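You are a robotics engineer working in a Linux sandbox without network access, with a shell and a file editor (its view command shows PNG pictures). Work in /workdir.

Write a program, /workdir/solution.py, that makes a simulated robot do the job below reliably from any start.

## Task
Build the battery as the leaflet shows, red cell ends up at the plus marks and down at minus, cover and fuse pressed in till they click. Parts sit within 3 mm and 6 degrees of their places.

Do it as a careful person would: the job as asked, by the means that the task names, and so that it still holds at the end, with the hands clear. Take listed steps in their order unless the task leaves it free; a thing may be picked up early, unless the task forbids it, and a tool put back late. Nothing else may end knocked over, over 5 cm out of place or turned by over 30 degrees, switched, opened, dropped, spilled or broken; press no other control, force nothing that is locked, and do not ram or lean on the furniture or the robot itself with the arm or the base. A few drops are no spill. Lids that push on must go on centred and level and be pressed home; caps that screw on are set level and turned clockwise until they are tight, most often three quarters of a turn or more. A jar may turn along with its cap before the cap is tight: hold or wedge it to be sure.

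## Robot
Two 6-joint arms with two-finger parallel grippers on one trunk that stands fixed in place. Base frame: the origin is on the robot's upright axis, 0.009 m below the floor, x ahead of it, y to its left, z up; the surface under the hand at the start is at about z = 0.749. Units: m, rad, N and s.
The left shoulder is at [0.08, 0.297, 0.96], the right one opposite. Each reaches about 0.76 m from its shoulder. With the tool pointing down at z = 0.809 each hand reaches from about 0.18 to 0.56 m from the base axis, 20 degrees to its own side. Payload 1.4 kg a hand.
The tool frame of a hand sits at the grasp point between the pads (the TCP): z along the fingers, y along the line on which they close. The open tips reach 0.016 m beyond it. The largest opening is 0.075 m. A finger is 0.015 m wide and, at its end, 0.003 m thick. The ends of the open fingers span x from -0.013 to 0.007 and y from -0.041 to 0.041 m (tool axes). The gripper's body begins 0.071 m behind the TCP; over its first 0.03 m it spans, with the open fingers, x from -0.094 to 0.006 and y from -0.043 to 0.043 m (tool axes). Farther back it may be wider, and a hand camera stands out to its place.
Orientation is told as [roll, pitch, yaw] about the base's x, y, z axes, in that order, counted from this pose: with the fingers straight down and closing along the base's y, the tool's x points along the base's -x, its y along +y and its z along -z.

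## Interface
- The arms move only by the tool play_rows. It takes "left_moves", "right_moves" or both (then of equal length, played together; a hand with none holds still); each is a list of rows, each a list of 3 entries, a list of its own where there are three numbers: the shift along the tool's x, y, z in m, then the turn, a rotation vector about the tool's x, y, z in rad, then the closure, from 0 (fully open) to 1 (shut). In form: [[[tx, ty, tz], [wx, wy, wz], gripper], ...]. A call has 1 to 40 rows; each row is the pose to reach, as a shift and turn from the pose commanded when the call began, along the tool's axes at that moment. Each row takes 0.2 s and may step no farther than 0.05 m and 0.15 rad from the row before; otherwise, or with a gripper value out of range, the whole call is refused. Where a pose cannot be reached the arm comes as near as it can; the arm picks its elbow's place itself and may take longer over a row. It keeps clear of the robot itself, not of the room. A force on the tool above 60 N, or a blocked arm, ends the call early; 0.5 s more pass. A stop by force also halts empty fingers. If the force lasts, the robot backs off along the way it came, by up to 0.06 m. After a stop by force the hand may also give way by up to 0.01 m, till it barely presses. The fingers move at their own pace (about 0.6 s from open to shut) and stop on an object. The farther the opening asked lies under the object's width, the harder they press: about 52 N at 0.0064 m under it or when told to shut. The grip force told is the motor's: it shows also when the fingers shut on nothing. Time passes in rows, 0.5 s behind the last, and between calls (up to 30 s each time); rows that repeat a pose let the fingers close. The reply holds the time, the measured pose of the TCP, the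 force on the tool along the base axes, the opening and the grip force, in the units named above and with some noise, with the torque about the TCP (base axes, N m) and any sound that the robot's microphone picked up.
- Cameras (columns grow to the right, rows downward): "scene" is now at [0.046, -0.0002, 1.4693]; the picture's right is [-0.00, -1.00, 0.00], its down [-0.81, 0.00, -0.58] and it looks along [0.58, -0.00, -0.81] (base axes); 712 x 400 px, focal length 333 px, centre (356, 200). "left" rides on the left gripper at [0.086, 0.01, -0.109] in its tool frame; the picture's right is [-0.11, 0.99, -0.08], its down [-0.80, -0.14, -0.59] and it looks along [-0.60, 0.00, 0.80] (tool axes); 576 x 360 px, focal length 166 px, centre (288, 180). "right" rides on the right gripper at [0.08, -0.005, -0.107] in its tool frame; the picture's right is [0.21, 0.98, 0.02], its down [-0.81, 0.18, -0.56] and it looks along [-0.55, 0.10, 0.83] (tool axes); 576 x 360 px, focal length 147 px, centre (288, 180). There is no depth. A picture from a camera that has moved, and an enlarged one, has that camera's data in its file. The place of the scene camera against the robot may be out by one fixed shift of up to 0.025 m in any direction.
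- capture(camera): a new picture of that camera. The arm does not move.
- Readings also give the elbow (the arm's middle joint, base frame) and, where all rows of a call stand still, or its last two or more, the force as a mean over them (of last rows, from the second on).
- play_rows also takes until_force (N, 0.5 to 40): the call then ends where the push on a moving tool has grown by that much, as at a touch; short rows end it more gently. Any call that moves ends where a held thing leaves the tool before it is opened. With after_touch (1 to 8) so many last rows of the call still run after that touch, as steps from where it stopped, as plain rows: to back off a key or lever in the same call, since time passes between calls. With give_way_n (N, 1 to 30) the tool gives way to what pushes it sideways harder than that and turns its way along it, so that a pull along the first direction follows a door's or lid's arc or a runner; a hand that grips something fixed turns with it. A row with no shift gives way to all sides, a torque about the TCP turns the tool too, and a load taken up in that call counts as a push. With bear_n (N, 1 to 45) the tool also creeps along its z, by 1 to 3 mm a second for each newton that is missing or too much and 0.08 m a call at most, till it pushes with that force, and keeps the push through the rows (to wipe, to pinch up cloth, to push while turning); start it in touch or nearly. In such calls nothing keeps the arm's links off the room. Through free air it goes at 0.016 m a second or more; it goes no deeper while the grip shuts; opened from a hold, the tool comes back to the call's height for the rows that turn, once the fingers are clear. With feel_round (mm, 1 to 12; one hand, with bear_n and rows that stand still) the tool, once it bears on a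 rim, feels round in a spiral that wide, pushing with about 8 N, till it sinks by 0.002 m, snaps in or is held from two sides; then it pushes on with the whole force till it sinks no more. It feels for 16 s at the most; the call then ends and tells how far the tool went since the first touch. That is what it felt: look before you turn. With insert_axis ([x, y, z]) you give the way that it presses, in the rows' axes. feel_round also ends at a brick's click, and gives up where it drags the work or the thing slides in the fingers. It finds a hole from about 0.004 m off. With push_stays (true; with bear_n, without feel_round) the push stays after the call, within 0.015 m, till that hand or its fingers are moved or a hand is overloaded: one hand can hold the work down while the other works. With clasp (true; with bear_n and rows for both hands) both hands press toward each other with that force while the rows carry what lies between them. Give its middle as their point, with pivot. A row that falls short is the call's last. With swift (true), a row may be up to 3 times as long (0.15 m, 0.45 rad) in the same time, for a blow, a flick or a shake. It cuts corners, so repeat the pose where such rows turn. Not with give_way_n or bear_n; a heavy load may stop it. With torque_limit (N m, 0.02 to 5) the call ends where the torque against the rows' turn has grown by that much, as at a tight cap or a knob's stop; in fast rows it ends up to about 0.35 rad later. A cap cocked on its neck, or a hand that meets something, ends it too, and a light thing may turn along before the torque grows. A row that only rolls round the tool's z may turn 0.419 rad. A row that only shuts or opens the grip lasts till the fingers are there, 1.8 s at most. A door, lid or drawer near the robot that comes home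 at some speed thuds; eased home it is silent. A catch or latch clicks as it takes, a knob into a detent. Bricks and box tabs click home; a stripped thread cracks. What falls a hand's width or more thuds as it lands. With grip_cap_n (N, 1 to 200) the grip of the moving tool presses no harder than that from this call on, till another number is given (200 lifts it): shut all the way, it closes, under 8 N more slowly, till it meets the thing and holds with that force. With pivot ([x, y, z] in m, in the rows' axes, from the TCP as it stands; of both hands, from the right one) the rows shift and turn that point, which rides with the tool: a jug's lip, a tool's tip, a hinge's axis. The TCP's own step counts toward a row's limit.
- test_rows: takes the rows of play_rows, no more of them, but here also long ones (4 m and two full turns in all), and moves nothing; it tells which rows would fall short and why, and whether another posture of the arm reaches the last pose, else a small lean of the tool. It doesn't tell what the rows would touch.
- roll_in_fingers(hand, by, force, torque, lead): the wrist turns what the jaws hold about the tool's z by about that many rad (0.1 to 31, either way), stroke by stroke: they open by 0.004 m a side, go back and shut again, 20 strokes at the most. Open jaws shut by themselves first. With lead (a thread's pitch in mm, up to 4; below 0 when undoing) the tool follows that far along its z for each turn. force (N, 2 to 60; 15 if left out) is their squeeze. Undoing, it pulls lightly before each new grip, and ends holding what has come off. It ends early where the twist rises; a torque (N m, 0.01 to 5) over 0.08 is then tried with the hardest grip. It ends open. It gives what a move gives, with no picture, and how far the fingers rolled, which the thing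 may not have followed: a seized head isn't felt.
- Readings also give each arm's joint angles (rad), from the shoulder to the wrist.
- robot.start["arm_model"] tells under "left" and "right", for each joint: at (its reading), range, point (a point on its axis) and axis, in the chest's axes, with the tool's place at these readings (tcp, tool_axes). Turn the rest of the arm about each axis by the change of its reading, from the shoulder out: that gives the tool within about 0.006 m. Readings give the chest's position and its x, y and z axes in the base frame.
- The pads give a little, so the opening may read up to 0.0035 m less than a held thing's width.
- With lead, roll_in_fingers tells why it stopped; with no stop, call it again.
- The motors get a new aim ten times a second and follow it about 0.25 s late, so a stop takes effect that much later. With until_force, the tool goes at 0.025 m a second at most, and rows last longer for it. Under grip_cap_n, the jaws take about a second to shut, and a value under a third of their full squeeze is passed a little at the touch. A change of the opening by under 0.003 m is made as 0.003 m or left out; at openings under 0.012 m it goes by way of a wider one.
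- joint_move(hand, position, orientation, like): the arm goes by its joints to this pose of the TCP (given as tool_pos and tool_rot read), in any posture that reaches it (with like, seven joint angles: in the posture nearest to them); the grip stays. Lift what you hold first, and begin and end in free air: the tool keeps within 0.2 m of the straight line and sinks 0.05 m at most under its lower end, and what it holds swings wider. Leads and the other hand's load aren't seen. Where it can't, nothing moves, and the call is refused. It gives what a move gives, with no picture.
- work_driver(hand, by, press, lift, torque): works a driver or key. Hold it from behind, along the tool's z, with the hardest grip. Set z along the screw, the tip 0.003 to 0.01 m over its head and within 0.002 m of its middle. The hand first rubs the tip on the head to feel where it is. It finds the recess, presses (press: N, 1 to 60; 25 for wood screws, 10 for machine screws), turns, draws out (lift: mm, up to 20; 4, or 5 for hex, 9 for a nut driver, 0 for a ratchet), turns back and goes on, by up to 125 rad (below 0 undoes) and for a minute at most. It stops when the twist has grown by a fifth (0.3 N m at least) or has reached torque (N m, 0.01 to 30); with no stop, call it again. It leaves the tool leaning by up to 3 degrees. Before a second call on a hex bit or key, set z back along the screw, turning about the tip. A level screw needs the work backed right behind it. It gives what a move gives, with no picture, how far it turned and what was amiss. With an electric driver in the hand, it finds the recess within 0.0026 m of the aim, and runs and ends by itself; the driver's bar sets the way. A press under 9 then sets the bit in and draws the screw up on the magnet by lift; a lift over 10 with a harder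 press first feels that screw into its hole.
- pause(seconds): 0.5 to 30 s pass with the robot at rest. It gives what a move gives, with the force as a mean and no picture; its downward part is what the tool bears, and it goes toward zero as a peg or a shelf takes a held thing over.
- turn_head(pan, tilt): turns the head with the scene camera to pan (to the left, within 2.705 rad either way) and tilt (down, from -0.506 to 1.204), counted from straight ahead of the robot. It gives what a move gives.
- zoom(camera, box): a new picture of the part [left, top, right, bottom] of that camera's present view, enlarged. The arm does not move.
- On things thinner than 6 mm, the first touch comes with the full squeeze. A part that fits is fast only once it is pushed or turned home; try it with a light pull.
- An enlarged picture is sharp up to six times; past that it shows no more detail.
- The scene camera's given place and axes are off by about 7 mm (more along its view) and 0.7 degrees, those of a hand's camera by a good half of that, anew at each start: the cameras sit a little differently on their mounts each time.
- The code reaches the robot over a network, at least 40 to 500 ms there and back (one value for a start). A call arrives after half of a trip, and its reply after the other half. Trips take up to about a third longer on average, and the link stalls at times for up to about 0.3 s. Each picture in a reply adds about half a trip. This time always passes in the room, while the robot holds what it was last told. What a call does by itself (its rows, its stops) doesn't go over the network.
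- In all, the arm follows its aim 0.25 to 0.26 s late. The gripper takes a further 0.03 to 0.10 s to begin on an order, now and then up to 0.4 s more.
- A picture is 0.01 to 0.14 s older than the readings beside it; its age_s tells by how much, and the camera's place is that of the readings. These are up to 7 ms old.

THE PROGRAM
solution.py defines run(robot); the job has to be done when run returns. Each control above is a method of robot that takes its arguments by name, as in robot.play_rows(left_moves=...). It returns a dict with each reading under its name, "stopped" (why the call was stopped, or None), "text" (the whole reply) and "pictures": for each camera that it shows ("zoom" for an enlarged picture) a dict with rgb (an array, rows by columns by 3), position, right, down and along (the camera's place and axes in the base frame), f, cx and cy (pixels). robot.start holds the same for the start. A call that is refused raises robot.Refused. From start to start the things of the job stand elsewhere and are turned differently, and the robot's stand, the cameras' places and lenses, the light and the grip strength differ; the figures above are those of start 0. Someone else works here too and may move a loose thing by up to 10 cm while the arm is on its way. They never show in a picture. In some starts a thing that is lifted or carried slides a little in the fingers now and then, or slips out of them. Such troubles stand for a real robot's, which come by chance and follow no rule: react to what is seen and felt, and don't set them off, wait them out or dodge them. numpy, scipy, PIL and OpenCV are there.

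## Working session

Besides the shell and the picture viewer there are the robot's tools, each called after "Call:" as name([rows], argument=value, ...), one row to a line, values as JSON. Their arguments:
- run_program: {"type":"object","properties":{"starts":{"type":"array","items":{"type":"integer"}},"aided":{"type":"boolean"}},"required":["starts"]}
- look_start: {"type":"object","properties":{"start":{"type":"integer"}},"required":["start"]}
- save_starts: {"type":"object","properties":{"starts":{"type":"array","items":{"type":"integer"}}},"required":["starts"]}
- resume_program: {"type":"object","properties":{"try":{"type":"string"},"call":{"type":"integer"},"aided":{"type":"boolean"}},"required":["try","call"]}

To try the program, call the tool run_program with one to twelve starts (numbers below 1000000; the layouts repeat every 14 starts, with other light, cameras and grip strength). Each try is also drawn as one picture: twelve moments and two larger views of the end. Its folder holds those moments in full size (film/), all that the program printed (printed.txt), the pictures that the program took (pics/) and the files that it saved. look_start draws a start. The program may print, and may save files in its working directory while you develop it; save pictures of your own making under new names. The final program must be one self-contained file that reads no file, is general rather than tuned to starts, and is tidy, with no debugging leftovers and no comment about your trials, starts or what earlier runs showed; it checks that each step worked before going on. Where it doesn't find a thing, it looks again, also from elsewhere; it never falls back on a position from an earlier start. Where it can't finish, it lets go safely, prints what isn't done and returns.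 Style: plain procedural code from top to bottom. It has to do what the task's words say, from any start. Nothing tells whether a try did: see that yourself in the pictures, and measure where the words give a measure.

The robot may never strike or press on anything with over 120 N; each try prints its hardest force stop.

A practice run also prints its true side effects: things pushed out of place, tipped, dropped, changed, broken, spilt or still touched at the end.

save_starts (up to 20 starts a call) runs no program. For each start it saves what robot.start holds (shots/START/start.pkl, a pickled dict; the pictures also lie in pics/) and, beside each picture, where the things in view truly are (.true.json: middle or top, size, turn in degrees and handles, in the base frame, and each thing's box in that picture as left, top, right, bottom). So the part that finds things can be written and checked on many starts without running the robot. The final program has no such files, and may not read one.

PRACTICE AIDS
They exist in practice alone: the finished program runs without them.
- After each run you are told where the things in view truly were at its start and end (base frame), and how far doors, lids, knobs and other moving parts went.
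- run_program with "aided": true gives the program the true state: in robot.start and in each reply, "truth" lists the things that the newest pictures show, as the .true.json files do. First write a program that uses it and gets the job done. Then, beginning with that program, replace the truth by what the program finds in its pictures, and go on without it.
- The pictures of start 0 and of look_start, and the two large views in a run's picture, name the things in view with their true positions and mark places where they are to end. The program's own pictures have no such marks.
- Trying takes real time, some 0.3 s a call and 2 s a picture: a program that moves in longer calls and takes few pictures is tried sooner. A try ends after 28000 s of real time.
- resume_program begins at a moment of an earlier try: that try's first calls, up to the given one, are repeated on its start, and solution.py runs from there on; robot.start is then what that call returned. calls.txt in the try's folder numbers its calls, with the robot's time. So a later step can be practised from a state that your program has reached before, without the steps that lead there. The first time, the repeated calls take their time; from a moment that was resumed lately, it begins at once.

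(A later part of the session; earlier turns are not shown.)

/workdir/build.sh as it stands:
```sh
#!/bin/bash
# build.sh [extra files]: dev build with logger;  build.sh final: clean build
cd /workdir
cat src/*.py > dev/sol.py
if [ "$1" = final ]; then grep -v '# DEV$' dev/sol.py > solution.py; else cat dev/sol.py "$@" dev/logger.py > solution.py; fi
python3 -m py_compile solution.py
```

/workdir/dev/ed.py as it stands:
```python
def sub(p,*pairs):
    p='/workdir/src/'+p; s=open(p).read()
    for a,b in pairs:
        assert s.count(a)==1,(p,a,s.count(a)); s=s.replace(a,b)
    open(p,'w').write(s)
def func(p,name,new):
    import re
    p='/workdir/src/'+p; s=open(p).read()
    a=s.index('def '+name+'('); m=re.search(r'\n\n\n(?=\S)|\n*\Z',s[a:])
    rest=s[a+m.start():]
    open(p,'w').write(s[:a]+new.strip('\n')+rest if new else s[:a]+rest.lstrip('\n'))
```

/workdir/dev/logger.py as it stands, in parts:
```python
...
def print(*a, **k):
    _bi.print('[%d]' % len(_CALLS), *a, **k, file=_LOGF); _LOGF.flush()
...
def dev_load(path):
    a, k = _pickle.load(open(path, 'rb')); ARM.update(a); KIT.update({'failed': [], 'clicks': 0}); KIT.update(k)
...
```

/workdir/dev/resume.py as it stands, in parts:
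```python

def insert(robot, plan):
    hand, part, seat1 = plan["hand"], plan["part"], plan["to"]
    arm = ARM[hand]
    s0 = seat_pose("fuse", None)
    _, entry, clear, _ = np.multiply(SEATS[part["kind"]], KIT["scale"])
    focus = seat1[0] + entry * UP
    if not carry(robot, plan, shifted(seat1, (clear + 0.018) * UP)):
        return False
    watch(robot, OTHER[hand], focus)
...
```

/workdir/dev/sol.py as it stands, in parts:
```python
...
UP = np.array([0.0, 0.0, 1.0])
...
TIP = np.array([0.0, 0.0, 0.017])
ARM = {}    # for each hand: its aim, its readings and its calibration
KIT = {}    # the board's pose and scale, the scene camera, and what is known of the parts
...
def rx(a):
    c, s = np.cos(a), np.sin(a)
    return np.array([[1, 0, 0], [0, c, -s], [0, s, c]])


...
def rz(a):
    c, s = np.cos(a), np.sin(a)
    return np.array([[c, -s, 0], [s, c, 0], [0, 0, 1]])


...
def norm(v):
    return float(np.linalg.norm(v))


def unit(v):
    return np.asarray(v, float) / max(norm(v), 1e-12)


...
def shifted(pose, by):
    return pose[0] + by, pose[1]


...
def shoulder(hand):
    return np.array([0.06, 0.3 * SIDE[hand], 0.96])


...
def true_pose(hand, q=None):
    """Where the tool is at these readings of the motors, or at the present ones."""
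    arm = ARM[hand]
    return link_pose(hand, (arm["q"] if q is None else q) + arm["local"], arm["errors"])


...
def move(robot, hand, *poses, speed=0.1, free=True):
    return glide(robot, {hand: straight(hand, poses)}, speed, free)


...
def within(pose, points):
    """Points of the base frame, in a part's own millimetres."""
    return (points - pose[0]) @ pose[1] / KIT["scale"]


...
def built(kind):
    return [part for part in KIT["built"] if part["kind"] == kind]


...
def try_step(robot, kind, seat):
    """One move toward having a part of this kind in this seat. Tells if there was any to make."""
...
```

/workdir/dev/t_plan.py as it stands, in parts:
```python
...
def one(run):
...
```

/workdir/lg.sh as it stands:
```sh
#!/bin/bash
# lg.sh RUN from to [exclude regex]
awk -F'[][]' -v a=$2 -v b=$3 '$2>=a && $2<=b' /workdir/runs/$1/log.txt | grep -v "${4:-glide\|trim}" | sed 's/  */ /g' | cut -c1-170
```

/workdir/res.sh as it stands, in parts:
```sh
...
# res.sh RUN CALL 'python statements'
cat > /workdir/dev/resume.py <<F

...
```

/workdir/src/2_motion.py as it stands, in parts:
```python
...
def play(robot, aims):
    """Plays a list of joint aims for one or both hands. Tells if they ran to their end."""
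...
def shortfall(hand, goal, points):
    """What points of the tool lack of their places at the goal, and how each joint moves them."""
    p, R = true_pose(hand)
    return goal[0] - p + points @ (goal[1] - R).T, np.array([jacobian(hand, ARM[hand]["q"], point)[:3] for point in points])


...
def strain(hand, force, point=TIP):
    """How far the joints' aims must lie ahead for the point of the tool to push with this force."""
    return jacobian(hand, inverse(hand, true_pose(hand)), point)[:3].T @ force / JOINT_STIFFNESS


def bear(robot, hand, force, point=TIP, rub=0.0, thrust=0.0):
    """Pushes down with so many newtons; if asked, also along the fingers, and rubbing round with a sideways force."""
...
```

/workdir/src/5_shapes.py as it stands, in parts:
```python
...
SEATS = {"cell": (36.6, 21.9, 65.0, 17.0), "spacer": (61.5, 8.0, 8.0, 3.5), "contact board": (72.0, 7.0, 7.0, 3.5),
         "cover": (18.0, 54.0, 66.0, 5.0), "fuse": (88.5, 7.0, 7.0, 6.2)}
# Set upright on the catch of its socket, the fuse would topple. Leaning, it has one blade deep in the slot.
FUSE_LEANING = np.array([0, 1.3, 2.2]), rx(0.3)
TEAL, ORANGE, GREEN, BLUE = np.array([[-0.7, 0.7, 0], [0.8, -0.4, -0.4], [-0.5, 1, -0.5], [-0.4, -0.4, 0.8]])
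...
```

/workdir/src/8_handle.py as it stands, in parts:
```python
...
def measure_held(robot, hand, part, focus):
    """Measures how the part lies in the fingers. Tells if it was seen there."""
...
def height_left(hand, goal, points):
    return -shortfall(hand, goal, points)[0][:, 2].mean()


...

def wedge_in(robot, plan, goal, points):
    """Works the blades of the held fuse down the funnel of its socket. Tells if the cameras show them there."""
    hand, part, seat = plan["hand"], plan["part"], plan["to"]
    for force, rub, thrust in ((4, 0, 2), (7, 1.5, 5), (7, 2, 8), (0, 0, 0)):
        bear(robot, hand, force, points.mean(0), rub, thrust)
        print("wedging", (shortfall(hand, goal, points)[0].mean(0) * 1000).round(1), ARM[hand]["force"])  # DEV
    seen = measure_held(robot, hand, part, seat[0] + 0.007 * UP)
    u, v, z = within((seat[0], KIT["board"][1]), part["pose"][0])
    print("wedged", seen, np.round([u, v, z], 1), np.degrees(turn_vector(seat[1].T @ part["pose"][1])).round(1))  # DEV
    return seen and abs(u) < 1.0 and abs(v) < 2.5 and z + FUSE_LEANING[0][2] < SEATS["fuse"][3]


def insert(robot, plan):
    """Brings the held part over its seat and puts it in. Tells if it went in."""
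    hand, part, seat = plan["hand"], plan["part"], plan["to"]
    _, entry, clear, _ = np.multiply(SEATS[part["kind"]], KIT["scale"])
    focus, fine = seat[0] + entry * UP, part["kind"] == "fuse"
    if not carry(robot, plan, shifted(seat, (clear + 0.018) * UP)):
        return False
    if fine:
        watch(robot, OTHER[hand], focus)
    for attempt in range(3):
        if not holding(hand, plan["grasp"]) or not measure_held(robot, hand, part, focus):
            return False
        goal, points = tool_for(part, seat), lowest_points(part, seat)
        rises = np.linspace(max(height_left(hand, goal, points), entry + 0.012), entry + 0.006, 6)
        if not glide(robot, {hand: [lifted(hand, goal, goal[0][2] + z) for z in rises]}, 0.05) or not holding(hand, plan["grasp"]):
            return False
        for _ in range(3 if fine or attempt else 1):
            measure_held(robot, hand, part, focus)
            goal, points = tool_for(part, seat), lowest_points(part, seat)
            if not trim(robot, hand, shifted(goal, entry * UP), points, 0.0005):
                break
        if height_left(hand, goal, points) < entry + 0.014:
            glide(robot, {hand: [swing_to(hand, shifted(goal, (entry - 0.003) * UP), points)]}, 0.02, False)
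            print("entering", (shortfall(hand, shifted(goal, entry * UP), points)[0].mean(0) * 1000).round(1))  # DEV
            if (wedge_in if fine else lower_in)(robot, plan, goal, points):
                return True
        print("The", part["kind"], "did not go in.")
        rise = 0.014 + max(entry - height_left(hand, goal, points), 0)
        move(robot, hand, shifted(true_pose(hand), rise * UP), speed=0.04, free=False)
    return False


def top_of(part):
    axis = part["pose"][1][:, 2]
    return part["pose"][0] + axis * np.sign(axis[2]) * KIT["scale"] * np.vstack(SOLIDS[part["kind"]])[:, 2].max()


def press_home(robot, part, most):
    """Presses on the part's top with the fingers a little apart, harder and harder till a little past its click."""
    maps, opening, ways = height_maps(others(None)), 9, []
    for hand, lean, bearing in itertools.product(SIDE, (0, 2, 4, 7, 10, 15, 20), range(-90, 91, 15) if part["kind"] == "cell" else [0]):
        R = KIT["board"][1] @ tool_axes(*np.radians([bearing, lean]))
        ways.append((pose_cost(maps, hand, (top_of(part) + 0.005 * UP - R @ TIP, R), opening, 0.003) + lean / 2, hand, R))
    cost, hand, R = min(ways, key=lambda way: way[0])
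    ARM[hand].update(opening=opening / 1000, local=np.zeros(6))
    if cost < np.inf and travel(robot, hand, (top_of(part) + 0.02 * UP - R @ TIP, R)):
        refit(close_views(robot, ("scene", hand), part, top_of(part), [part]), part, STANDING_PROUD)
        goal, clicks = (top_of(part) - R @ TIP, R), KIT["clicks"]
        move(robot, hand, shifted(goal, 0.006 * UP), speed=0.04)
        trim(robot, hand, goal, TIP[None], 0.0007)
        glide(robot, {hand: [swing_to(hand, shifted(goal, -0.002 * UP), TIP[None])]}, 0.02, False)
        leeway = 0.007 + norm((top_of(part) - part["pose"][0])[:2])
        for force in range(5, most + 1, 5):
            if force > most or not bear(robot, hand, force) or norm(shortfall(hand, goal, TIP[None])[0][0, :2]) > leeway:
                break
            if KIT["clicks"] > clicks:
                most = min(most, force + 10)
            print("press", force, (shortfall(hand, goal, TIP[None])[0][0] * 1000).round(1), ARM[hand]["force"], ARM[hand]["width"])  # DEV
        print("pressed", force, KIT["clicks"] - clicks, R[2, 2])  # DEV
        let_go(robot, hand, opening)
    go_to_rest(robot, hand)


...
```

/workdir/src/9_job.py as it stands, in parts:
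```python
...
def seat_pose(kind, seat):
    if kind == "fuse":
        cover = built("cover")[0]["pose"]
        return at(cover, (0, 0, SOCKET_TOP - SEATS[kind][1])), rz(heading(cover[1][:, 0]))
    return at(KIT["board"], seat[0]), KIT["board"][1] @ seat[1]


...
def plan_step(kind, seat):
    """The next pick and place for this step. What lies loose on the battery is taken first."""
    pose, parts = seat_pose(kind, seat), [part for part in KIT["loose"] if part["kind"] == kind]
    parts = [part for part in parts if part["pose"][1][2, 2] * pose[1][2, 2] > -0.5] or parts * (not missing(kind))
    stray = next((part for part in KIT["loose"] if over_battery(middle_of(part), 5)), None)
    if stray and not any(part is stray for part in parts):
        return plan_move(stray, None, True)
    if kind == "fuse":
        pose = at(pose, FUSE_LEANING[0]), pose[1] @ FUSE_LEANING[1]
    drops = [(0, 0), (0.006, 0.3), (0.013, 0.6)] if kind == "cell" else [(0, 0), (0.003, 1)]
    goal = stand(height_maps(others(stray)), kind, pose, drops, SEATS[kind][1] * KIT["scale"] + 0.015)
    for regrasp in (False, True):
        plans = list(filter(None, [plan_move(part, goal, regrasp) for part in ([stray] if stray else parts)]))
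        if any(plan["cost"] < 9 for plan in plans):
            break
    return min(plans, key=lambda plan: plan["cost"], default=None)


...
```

```bash
cd /workdir && cat dev/ed.py
cat > dev/x.py <<'F'
from ed import *
sub('5_shapes.py', ('''"fuse": (88.5, 7.0, 7.0, 6.2)}
# Set upright on the catch of its socket, the fuse would topple. Leaning, it has one blade deep in the slot.
FUSE_LEANING = np.array([0, 1.3, 2.2]), rx(0.3)''', '''"fuse": (88.5, 7.0, 9.0, 5.5)}
# Let go upright in the mouth of its socket, the fuse would topple. So it goes in leaning, one blade first.
FUSE_LEANING = np.array([0.2, 3.3, 0]), rx(0.3)'''))
func('2_motion.py', 'bear', '''def bear(robot, hand, force, point=TIP, rub=0.0, aside=0.0):
    """Pushes down with so many newtons; if asked, also rubbing round with a sideways force, or with a steady one."""
    arm = ARM[hand]
    aim = arm["q"] - arm["sag"] + strain(hand, aside - force * UP, point)
    aims = list(np.linspace(arm["aim"], aim, 5)[1:])
    if rub:
        aims += [aim + rub * min(1, (20 - k) / 6) * (strain(hand, rz(k)[:, 0], point) + [0, 0, 0, 0, 0, 0.02 * np.sin(0.6 * k)]) for k in range(21)]
    return play(robot, {hand: aims})
''')
func('8_handle.py', 'wedge_in', '''def wedge_in(robot, plan, goal, points):
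    """Works the lower blade of the held fuse into the slot, then draws the other in after it. Tells if the cameras show them there."""
    hand, part, seat = plan["hand"], plan["part"], seat_pose("fuse", None)
    outward = unit((seat[0] - shoulder(hand)) * [1, 1, 0])
    for force, draw in ((3, 0), (6, 0), (9, 0), (7, 2.5), (0, 0)):
        bear(robot, hand, force, points.mean(0), aside=force / 3 * outward - draw * seat[1][:, 1])
        print("wedging", (shortfall(hand, goal, points)[0].mean(0) * 1000).round(1), ARM[hand]["force"])  # DEV
    seen = measure_held(robot, hand, part, seat[0] + 0.007 * UP)
    u, v, z = within(seat, part["pose"][0])
    print("wedged", seen, np.round([u, v, z], 1), np.degrees(np.arcsin(part["pose"][1][:, 2] @ seat[1]))[:2].round(1))  # DEV
    return seen and abs(u) < 1.2 and abs(v) < 3.5 and z < SEATS["fuse"][3]
''')
sub('9_job.py', ('''    drops = [(0, 0), (0.006, 0.3), (0.013, 0.6)] if kind == "cell" else [(0, 0), (0.003, 1)]
''', '''    drops = {"cell": [(0, 0), (0.006, 0.3), (0.013, 0.6)], "fuse": [(0.004, 0), (0.0052, 1)]}.get(kind, [(0, 0), (0.003, 1)])
'''))
F
python3 dev/x.py; ./build.sh; cat dev/t_plan.py; X=0.38 python3 dev/t_plan.py 2>&1 | grep -i "fuse\|==" | cut -c1-220
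```

```text
def sub(p,*pairs):
    p='/workdir/src/'+p; s=open(p).read()
    for a,b in pairs:
        assert s.count(a)==1,(p,a,s.count(a)); s=s.replace(a,b)
    open(p,'w').write(s)
def func(p,name,new):
    import re
    p='/workdir/src/'+p; s=open(p).read()
    a=s.index('def '+name+'('); m=re.search(r'\n\n\n(?=\S)|\n*\Z',s[a:])
    rest=s[a+m.start():]
    open(p,'w').write(s[:a]+new.strip('\n')+rest if new else s[:a]+rest.lstrip('\n'))
from replay import *
import time
from multiprocessing import Pool
def desc(m):
    if m is None: return 'NONE'
    a=compose(m['from'],m['grasp']['pose']);b=compose(m['to'],m['grasp']['pose'])
    L=lambda t:int(round(np.degrees(np.arccos(-t[1][2,2]))*(1 if t[1][2,0]<=0 else -1)))
    if m['part']['kind']=='cell' and m['last'] and m['cost']<5: return '.'
    to='' if m['last'] else '*%d,%d'%tuple(within(KIT['board'],middle_of(dict(m['part'],pose=m['to'])))[:2].round())
    return f"{m['part']['kind'][:3]}:{m['hand'][0]}w{m['grasp']['width']*1000:.0f},{L(a)}>{L(b)},d{m['drop']*1000:.0f},c{m['cost']:.1f}{to}".replace(',d0','')
def one(run):
    A,K,V=pickle.load(open(run+'/scene.pkl','rb'));ARM.update(A);KIT.update(K,loose=pickle.load(open(run+'/loose.pkl','rb')),built=[]);KIT['home']=KIT['board']
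    gripper_cloud.cache_clear()
    out=[];t=time.time()
    for p in KIT['loose']:
        u,v,z=within(KIT['board'],middle_of(p))
        if u<-140 and abs(v)<315:
            m=plan_move(p,None,True);out.append('STRAY '+desc(m))
            if m: p['pose']=m['to']
    put_board(shifted(KIT['board'],-KIT['board'][1][:,0]*(KIT['board'][0][0]-float(os.environ.get('X',WORKING_DISTANCE)))))
    steps=[('cell',(*POCKETS[i],36.6),FLAT if i%2 else UPSIDE_DOWN) for i in (1,3,0,2,4,5,7,9,6,8)]+[(k,(0,0,SEATS[k][0]),FLAT) for k in list(SEATS)[1:]]
    for kind,p,R in steps:
        for _ in range(4):
            m=plan_step(kind,(p,R));out.append(desc(m))
            if m is None: m={'part':[x for x in KIT['loose'] if x['kind']==kind][0],'last':True,'to':seat_pose(kind,(p,R))}
            m['part']['pose']=m['to']
            if m['last']: break
        forget(m['part']);KIT['built'].append(m['part'])
    print(run[-7:],KIT['board'][0][1].round(3),f'{time.time()-t:.0f}s',*out,flush=True)
with Pool(2) as p: p.map(one,[r for r in RUNS if not sys.argv[1:] or r.split('start')[1] in sys.argv[1:]],1)
```

```bash
cd /workdir && X=0.38 python3 dev/t_plan.py 2>&1 | sed 's/s \..*cov[^ ]* /s /; s/s STRAY.*cov[^ ]* /s /; s/s cel.*cov[^ ]* /s /' | cut -c1-220
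```

```text
_start0 -0.028 15s fus:lw19,48>-45,d4,c7.1
_start1 -0.07 21s fus:rw18,-15>-15,c8.6*-100,-92 fus:rw18,-34>58,d5,c5.6
_start2 -0.029 18s fus:rw20,-15>-15,c8.6*-120,60 fus:lw20,-30>61,d5,c5.9
_start3 -0.085 20s fus:rw19,-15>-15,c8.2*-95,-240 fus:rw19,-30>61,d5,c5.6
_start5 -0.085 19s fus:rw19,0>0,c8.6*-90,-115 fus:rw19,-34>58,d5,c5.5
_start7 -0.108 18s fus:rw20,0>0,c11.6*-95,-240 fus:rw19,-30>61,d5,c5.6
_start8 -0.045 18s fus:rw19,-15>-15,c8.7*-90,-115 fus:rw19,-30>61,d5,c5.9
_start9 -0.077 15s fus:rw19,-30>61,d5,c5.6
start10 -0.104 14s fus:rw19,-34>58,d5,c5.5
start11 -0.111 19s fus:rw20,-10>-10,c11.7*-90,-115 fus:rw19,-34>58,d5,c5.7
start12 -0.147 18s fus:rw19,-15>-15,c9.0*-90,-115 fus:rw19,-34>58,d5,c6.0
start13 -0.043 30s fus:rw19,-10>-10,c12.4*-95,-240 fus:rw19,-30>61,d5,c5.8
```

```bash
cd /workdir && cat > dev/mkrep.py <<'F'
import re,sys
run,state,n=sys.argv[1],int(sys.argv[2]),int(sys.argv[3])
s=open('/workdir/src/8_handle.py').read()
a=s.index('def insert(');b=s.index('def top_of(')
open('/workdir/dev/resume.py','w').write('\n'+s[a:b].replace('attempt in range(3)',f'attempt in range({n+2})')+f'''
wedge0 = wedge_in
def wedge_in(*a):
    KIT["n"] = KIT.get("n", 0) + 1
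    return wedge0(*a) and KIT["n"] >= {n}

def run(robot):
    dev_load('/workdir/runs/{run}/state{state:03d}.pkl')
    for _ in range(3):
        if not built("fuse"):
            try_step(robot, "fuse", None)
''')
F
python3 dev/mkrep.py 030_start119 593 5; ./build.sh dev/resume.py; grep "STATE\|PLAN" runs/030_start112/log.txt | tail -28 | head -8;  grep "STATE\|PLAN" runs/030_start116/log.txt | grep -B3 -A3 "STATE.*13" | head -20
```

```text
[162] PLAN cell right 2.7 True 0 34 0.019 [-21. 105.  32.] [11. 44. 37.]
[192] STATE 3
[195] PLAN cell left 2.9 True 0 35 0.019 [-43. 149.  32.] [11. -0. 37.]
[228] STATE 4
[231] PLAN cell left 2.7 True 0 34 0.019 [-111.  155.   32.] [ 11. -44.  37.]
[330] STATE 5
[333] PLAN cell left 3.4 True 0.013 4 0.019 [-126.   76.   32.] [-11.  44.  37.]
[362] STATE 6
[502] PLAN contact board right 3.1 True 0 9 0.016 [  54. -179.    3.] [ 0.  0. 72.]
[532] STATE 12
[535] PLAN cover right 8.8 True 0 22 0.027 [ 83. 210.  26.] [ 0.  0. 18.]
[590] STATE 13
[593] PLAN fuse right 14.0 False 0 27 0.019 [ -94. -239.   19.] [ -95. -240.   19.]
[610] STATE 13
[613] PLAN fuse right 10.7 False 0 7 0.019 [ -95. -240.   19.] [-100. -105.    2.]
[632] STATE 13
[635] PLAN fuse right 5.5 True 0.003 0 0.019 [-100. -101.    2.] [-0.  1. 88.]
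[747] STATE 13
[762] STATE 13
[775] STATE built
```

Call:
resume_program(try="030_start119", call=593)

```text
start 119: the program ran to its end; ended at 1155 s after 126 calls; force stops 0; side effects: pack board was pushed out of place; picture: runs/035_start119/film.png
truly, at the start (base frame, m): battery cell middle [0.416, 0.003, 0.788], turned 130.0 degrees; battery cell middle [0.429, 0.034, 0.788], turned -40.0 degrees; battery cell middle [0.394, 0.086, 0.788], turned -22.0 degrees; battery cell middle [0.391, 0.237, 0.776], turned -126.0 degrees; battery cell middle [0.461, 0.032, 0.788], turned -7.0 degrees; battery cell middle [0.436, 0.077, 0.788], turned -127.0 degrees; battery cell middle [0.468, 0.113, 0.788], turned 148.0 degrees; battery cell middle [0.487, 0.002, 0.788], turned -38.0 degrees; battery cell middle [0.506, 0.06, 0.788], turned -137.0 degrees; battery cell middle [0.503, 0.112, 0.788], turned -141.0 degrees; cell spacer middle [0.5, -0.279, 0.768], turned -179.0 degrees; contact board middle [0.61, -0.294, 0.766], turned 102.0 degrees; battery cover middle [0.586, 0.107, 0.782], turned -68.0 degrees; blade fuse middle [0.444, -0.224, 0.757], turned 100.0 degrees; battery base middle [0.537, -0.093, 0.768], turned -87.0 degrees; battery kit board middle [0.537, -0.098, 0.767], turned -87.0 degrees
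truly, at the end (base frame, m): battery cover middle [0.378, -0.108, 0.813], turned 93.0 degrees; blade fuse middle [0.275, -0.207, 0.757], turned 58.0 degrees; blue t-shirt middle [0.482, 0.397, 0.774], its own corners (two of the hem, then the upper outer ends) [[0.405, 0.386, 0.744], [0.476, 0.4, 0.744], [0.538, 0.299, 0.743], [0.424, 0.47, 0.743]], the middle of its top edge [0.568, 0.378, 0.747], 20% lying open; folded blue t-shirt middle [0.528, -0.567, 0.794], turned -87.0 degrees; folded blue t-shirt middle [0.529, -0.566, 0.773], turned -86.0 degrees; folded blue t-shirt middle [0.533, -0.574, 0.752], turned -88.0 degrees; battery base middle [0.378, -0.103, 0.768], turned -87.0 degrees; battery kit board middle [0.378, -0.107, 0.767], turned -87.0 degrees
real s 332 cpu 17
```

```bash
cd /workdir; grep -v "glide\|trim" runs/035*/log.txt | sed 's/  */ /g' | cut -c1-170 | grep -i "PLAN\|enter\|wedg\|SEATED\|press\|let go\|stopped\|array"
```

```text
[3] PLAN fuse right 5.6 True 0.0052 1 0.019 [-108. -249. 2.] [-0. 4. 89.]
[31] entering [0.8 0.6 1.4]
[32] wedging [ 1.2 0.6 -4.8] [ 0.1 1.2 -0.4]
[33] wedging [ 2.1 1.5 -3.1] [2.3 1.7 2.1]
[34] wedging [ 3.4 1. -2.8] [ 2. -0.7 4.9]
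[35] wedging [ 2. 3. -2.9] [2. 1.7 2.4]
[36] wedging [ 1.5 1.7 -4. ] [ 2.5 1.1 -1.1]
[39] wedged True [-0.1 1.8 3.7] [ 1.2 -16.3]
[56] PLAN fuse right 5.5 True 0.0052 0 0.019 [-105. -108. 2.] [-0. 4. 89.]
[87] entering [-0.5 -0.1 -0.1]
[88] wedging [ 0.9 1. -5.3] [-0.3 0. -0.7]
[89] wedging [ 1.7 1.3 -4.7] [ 1.3 -0.7 2.1]
[90] wedging [ 2.2 1.7 -3.9] [2.1 0.5 3.1]
[91] wedging [ 1.3 3.3 -3.8] [2.6 2.6 2.4]
[92] wedging [ 1. 1.8 -4.9] [ 1. 0.8 -1.1]
[95] wedged True [-0.2 1.6 4.5] [ -0. -16.]
[112] PLAN fuse right 6.5 True 0.0052 0 0.019 [-113. -84. 2.] [-0. 4. 89.]
[120] TEXT stopped in row 8 (right hand): the held thing left the tool; the commanded pose is now the measured one
[120] A move was stopped: stopped in row 8 (right hand): the held thing left the tool; the commanded pose is now the measured one
```

```bash
cd /workdir && ./lg.sh 035_start119 39 70 "trim" | cut -c1-150; ./lg.sh 035_start119 95 126 "trim" | cut -c1-150
```

```text
[39] slid [ 0. 0. -0.] 0.0
[39] fit fuse s2/3 s84/122 l25/28 l149/161 r32/47 r101/119 moved [0.2 0.1 0. ] [0.4 0.2 0.3] grip change [-0.1 0.1 0.1] [ 7. 2. -2. 1. -1. 9.]
[39] wedged True [-0.1 1.8 3.7] [ 1.2 -16.3]
[39] The fuse did not go in.
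[40] glide right [ 0. 16. 10. 21. -28. 1.] [ -9. -0.8 -13.2] [ 0. -1. -1. 1. 0. 0.] [ 1.8 2. -5.8] 0.0183
[43] slid [0. 0. 0.5] -3.4
[43] fit fuse s0/10 s67/137 l2/57 l52/170 r39/69 r60/130 moved [ 0.6 -0.4 0.1] [0.2 4.6 0.2] grip change [-1.3 0.1 1.7] [ 6. 3. -3. 24. -13. 12.]
[44] glide left [ 3. 3. 10. 5. 0. 3.] [-2.9 -1.5 -3.8] [ 1. -1. 0. 1. 1. 1.] [ 0.5 -0.7 -0.8] 0.0
[45] glide right [ 2. -1. 8. -3. 2. 2.] [-2.2 0.1 -0.6] [ 1. 1. 1. -1. 1. 1.] [ 0.2 -0.5 1.5] 0.0183
[48] slid [ 0. 0. -0.] 0.0
[48] fit fuse s37/59 s213/241 l33/60 l420/450 r53/69 r67/68 moved [-0.3 0.1 0.3] [ 0.2 -0. -0.9] grip change [ 0.3 -0. 0.2] [ 2. 3. -6. 4. 4. 7.]
[49] glide right [ -8. -10. 6. 21. -14. -0.] [-3.4 0.2 5.9] [-1. 1. 1. -1. -1. -1.] [ 0.2 -0.4 6.1] 0.0183
[52] glide right [-3. -1. -5. -1. 3. -3.] [ 1.8 -1.4 0. ] [-1. -1. -1. 1. 1. -1.] [-0.8 0.2 -0.5] 0.0313
[53] glide right [-3. -4. -3. 1. -0. 6.] [-0.2 -0.9 1.9] [-1. -1. 1. 1. -1. -1.] [ 2.1 -1.1 1.4] 0.0313
[56] PLAN fuse right 5.5 True 0.0052 0 0.019 [-105. -108. 2.] [-0. 4. 89.]
[57] glide right [-1. 3. -4. 21. -0. -1.] [-2.6 -0.1 2.8] [ 1. 1. -1. 0. 1. 1.] [-2.6 0.3 1.5] 0.0313
[59] guesses [ 0.6 -0.09]
[59] fit fuse s56/74 s217/233 r51/74 r49/50 moved [-0.4 0.3 0.6] [ 0.3 -0.4 -0.1] [ 0. 1. -1. 1. 2. 6.]
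[60] glide right [-0. 2. 2. -0. -1. 4.] [-0.7 0.3 -0.4] [ 1. 1. 1. -1. -1. 1.] [ 0.2 -1.4 1. ] 0.0313
[62] glide right [-2. -7. 1. 0. 0. 1.] [ 0.9 -0.5 1.6] [0. 1. 0. 0. 0. 0.] [-0.9 0. 2.5] 0.0313
[62] at grasp [-0.1 -0.6 -1.9]
[63] gripped 0.0183 0.0193 [ 0.4 -1.4 -1.6]
[64] glide right [ 0. 0. -1. 0. -0. 0.] [ 0.1 0.2 -0.1] [ 0. -1. 0. 1. 0. 0.] [ 0.9 0.8 -1.8] 0.0183
[65] glide right [-0. -5. -1. 9. 0. 2.] [-0.7 -0.6 0.6] [ 1. 1. 1. -1. 1. 1.] [-0.2 -1.1 1.4] 0.0183
[66] glide left [ -1. -0. -11. 2. -2. -2.] [ 2.3 -1.5 3.9] [-1. 1. 0. -1. -1. -1.] [-1.5 0.7 1.2] 0.0
[69] slid [ 0. 0. -0.5] 3.4
[69] fit fuse s3/6 s92/119 l47/56 l164/179 r45/64 r130/149 moved [0. 0. 0.1] [ 0.5 -1.4 -0.1] grip change [ 0.8 0.1 -1. ] [ 0. -5. 8. -10. -4. 3.]
[70] glide right [-2. -2. -2. 6. -2. -6.] [ 0. -0.6 0.2] [ 1. 1. 1. -1. 1. -1.] [ 0. -0.5 0.6] 0.0183
[95] slid [-0. 0. -0.] 0.0
[95] fit fuse s2/4 s88/121 l22/32 l149/165 r43/50 r121/143 moved [-0.2 -0. -0. ] [0.3 0.2 0. ] grip change [ 0.2 0. -0.2] [ 8. -1. 6. -10. 3. 10.]
[95] wedged True [-0.2 1.6 4.5] [ -0. -16.]
[95] The fuse did not go in.
[96] glide right [ 2. 13. 14. 17. -24. 1.] [ -9.3 -1.1 -12.4] [ 0. -1. -1. 1. 0. 0.] [ 2. 2.6 -6.2] 0.0183
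[99] slid [-0.5 0. 0.5] 0.0
[99] fit fuse s0/5 s65/135 l2/57 l55/172 r50/68 r55/134 moved [-0.1 0. 0.1] [ 0.4 5. -0.1] grip change [-0.3 0. 0.1] [ 6. 3. -2. 18. -10. 13.]
[100] glide left [-2. -2. -8. 1. -2. 0.] [1.4 0.8 2.7] [ 1. -1. -1. 1. 1. 1.] [ 0.9 -0.2 -0.2] 0.0
[101] glide right [-2. -0. 9. -7. 3. 3.] [-1.9 -1. -1.5] [ 1. 1. 1. -1. 1. 1.] [ 0.3 -0.5 1. ] 0.0183
[104] slid [ 0. 0. -0.] 0.0
[104] fit fuse s40/60 s258/260 l41/60 l402/438 r51/64 r109/109 moved [-0.3 0.1 0.4] [-0.1 0.6 0.2] grip change [ 0.4 -0. 0.2] [ 1. 3. -6. 5. 5. 7.]
[105] glide right [ -3. -11. 4. 20. -16. 4.] [-2.2 1.6 6.3] [ 1. 1. 1. -1. -1. 1.] [ 0.1 -1.8 5.9] 0.0183
[108] glide right [-3. -1. -3. -4. 2. -4.] [ 1.8 -1.1 -0.4] [-1. -1. -1. 1. 1. -1.] [ 0. 1.3 -1. ] 0.0313
[109] glide right [-1. -2. -3. 3. 0. 3.] [-0.2 -0.1 1.4] [-1. -1. 1. 1. -1. -1.] [ 1.6 -0.3 1.2] 0.0313
[112] PLAN fuse right 6.5 True 0.0052 0 0.019 [-113. -84. 2.] [-0. 4. 89.]
[113] glide right [-0. 2. -0. -3. 2. 1.] [ 0.5 -0.3 -1. ] [ 1. 1. -1. -1. 1. 1.] [-2.3 -0.1 1. ] 0.0313
[115] guesses [ 0.66 -0.06]
[115] fit fuse s60/73 s253/254 r52/74 r90/90 moved [-0.3 0.3 0.6] [ 0.5 -0.3 -0. ] [ 1. 3. -3. 2. 3. 8.]
[116] glide right [-1. -0. 3. -0. 1. 2.] [-0.9 -0.3 -0. ] [ 1. 1. 1. -1. -1. 1.] [ 0. -1.2 1.5] 0.0313
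[118] glide right [ 0. -6. 1. 1. -0. 1.] [0.6 0.2 1.5] [0. 1. 0. 0. 0. 0.] [1. 0.5 2.4] 0.0313
[118] at grasp [ 0.3 -0.7 -1.5]
[119] gripped 0.0183 0.0193 [ 0.5 -2.2 -1. ]
[120] TEXT stopped in row 8 (right hand): the held thing left the tool; the commanded pose is now the measured one
[120] A move was stopped: stopped in row 8 (right hand): the held thing left the tool; the commanded pose is now the measured one
[122] The fuse was not gripped.
[125] glide right [-2. 5. -8. 3. 2. -4.] [ 1.5 -0.9 -0.4] [-1. -1. -1. 1. 1. -1.] [ 0.3 0.9 -2.3] 0.031
[126] glide right [ -1. 4. -8. -42. -3. -3.] [ 9.1 -7.8 2.3] [-1. -1. 1. -1. -1. -1.] [ 1.5 -0.7 0.8] 0.031
```

```bash
cd /workdir && grep -h -B1 "pressed" runs/029*/log.txt runs/030*/log.txt | grep -v "^--" | sed 's/  */ /g' | paste - - | cut -c1-130
```

```text
[586] press 55 [ 1.9 1.3 13.6] [-0.7 -1.1 50. ] 0.0084	[586] pressed 55 1 -1.0
[687] press 50 [ 1.7 1.3 18.5] [-0.9 -1.4 44.6] 0.0092	[687] pressed 55 1 -1.0
[593] press 20 [-2.1 0.9 2.6] [ 1.3 0.6 18.9] 0.0092	[593] pressed 25 1 -1.0
[703] press 50 [-0.3 2.9 16.5] [-1.1 -0.5 44.7] 0.0081	[703] pressed 55 1 -1.0
[558] press 50 [ 2.9 1.7 12. ] [-0.7 -0.4 44.3] 0.0084	[558] pressed 55 1 -1.0
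[645] TEXT heard: snap	[645] pressed 25 1 -1.0
[610] press 25 [-0.8 0.5 3.8] [ 1.2 1. 22.9] 0.0092	[610] pressed 30 1 -1.0
[599] press 35 [ 0.9 -4.2 13.6] [ 0.3 0.8 29.7] 0.0099	[599] pressed 40 1 -1.0
[603] press 50 [ 1.5 4.3 10. ] [-0.1 -0.7 44.6] 0.0095	[603] pressed 55 1 -1.0
[696] press 45 [ 0. 3.8 13. ] [-0.2 0.2 41. ] 0.0097	[696] pressed 50 1 -1.0
[583] press 20 [-1.5 -0.1 4.6] [-0.4 1.4 15.9] 0.0097	[583] pressed 25 1 -1.0
[542] press 25 [0.2 1.2 3.1] [ 0.3 0.2 21.8] 0.0086	[542] pressed 30 1 -1.0
[630] press 40 [-0.1 3.5 12.7] [-2.9 -2.2 36. ] 0.009	[630] pressed 45 1 -1.0
[566] press 50 [2.7 2.2 8.9] [-1.6 -0.2 43.9] 0.0093	[566] pressed 55 1 -1.0
[924] press 45 [ 1.3 2.1 13. ] [-0.8 -0.5 40.8] 0.0087	[924] pressed 50 1 -1.0
```

```bash
cd /workdir && cat > dev/x.py <<'F'
from ed import *
sub('8_handle.py', ('''        print("The", part["kind"], "did not go in.")
        rise = 0.014 + max(entry - height_left(hand, goal, points), 0)
        move(robot, hand, shifted(true_pose(hand), rise * UP), speed=0.04, free=False)
    return False
''', '''        clear_of_it = shifted(true_pose(hand), (0.014 + max(entry - height_left(hand, goal, points), 0)) * UP)
        if move(robot, hand, clear_of_it, speed=0.04, free=False) and true_pose(hand)[0][2] < clear_of_it[0][2] - 0.01:
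            return True    # it holds against a light pull
        print("The", part["kind"], "did not go in.")
    return False
'''), ('''        leeway = 0.007 + norm((top_of(part) - part["pose"][0])[:2])
''', '''        leeway = (0.0045, 0.007) + np.abs(top_of(part) - part["pose"][0])[:2]
'''), ('''norm(shortfall(hand, goal, TIP[None])[0][0, :2]) > leeway:''', '''np.any(np.abs(shortfall(hand, goal, TIP[None])[0][0, :2]) > leeway):'''))
F
python3 dev/x.py; ./build.sh
```

```text
(no output)
```

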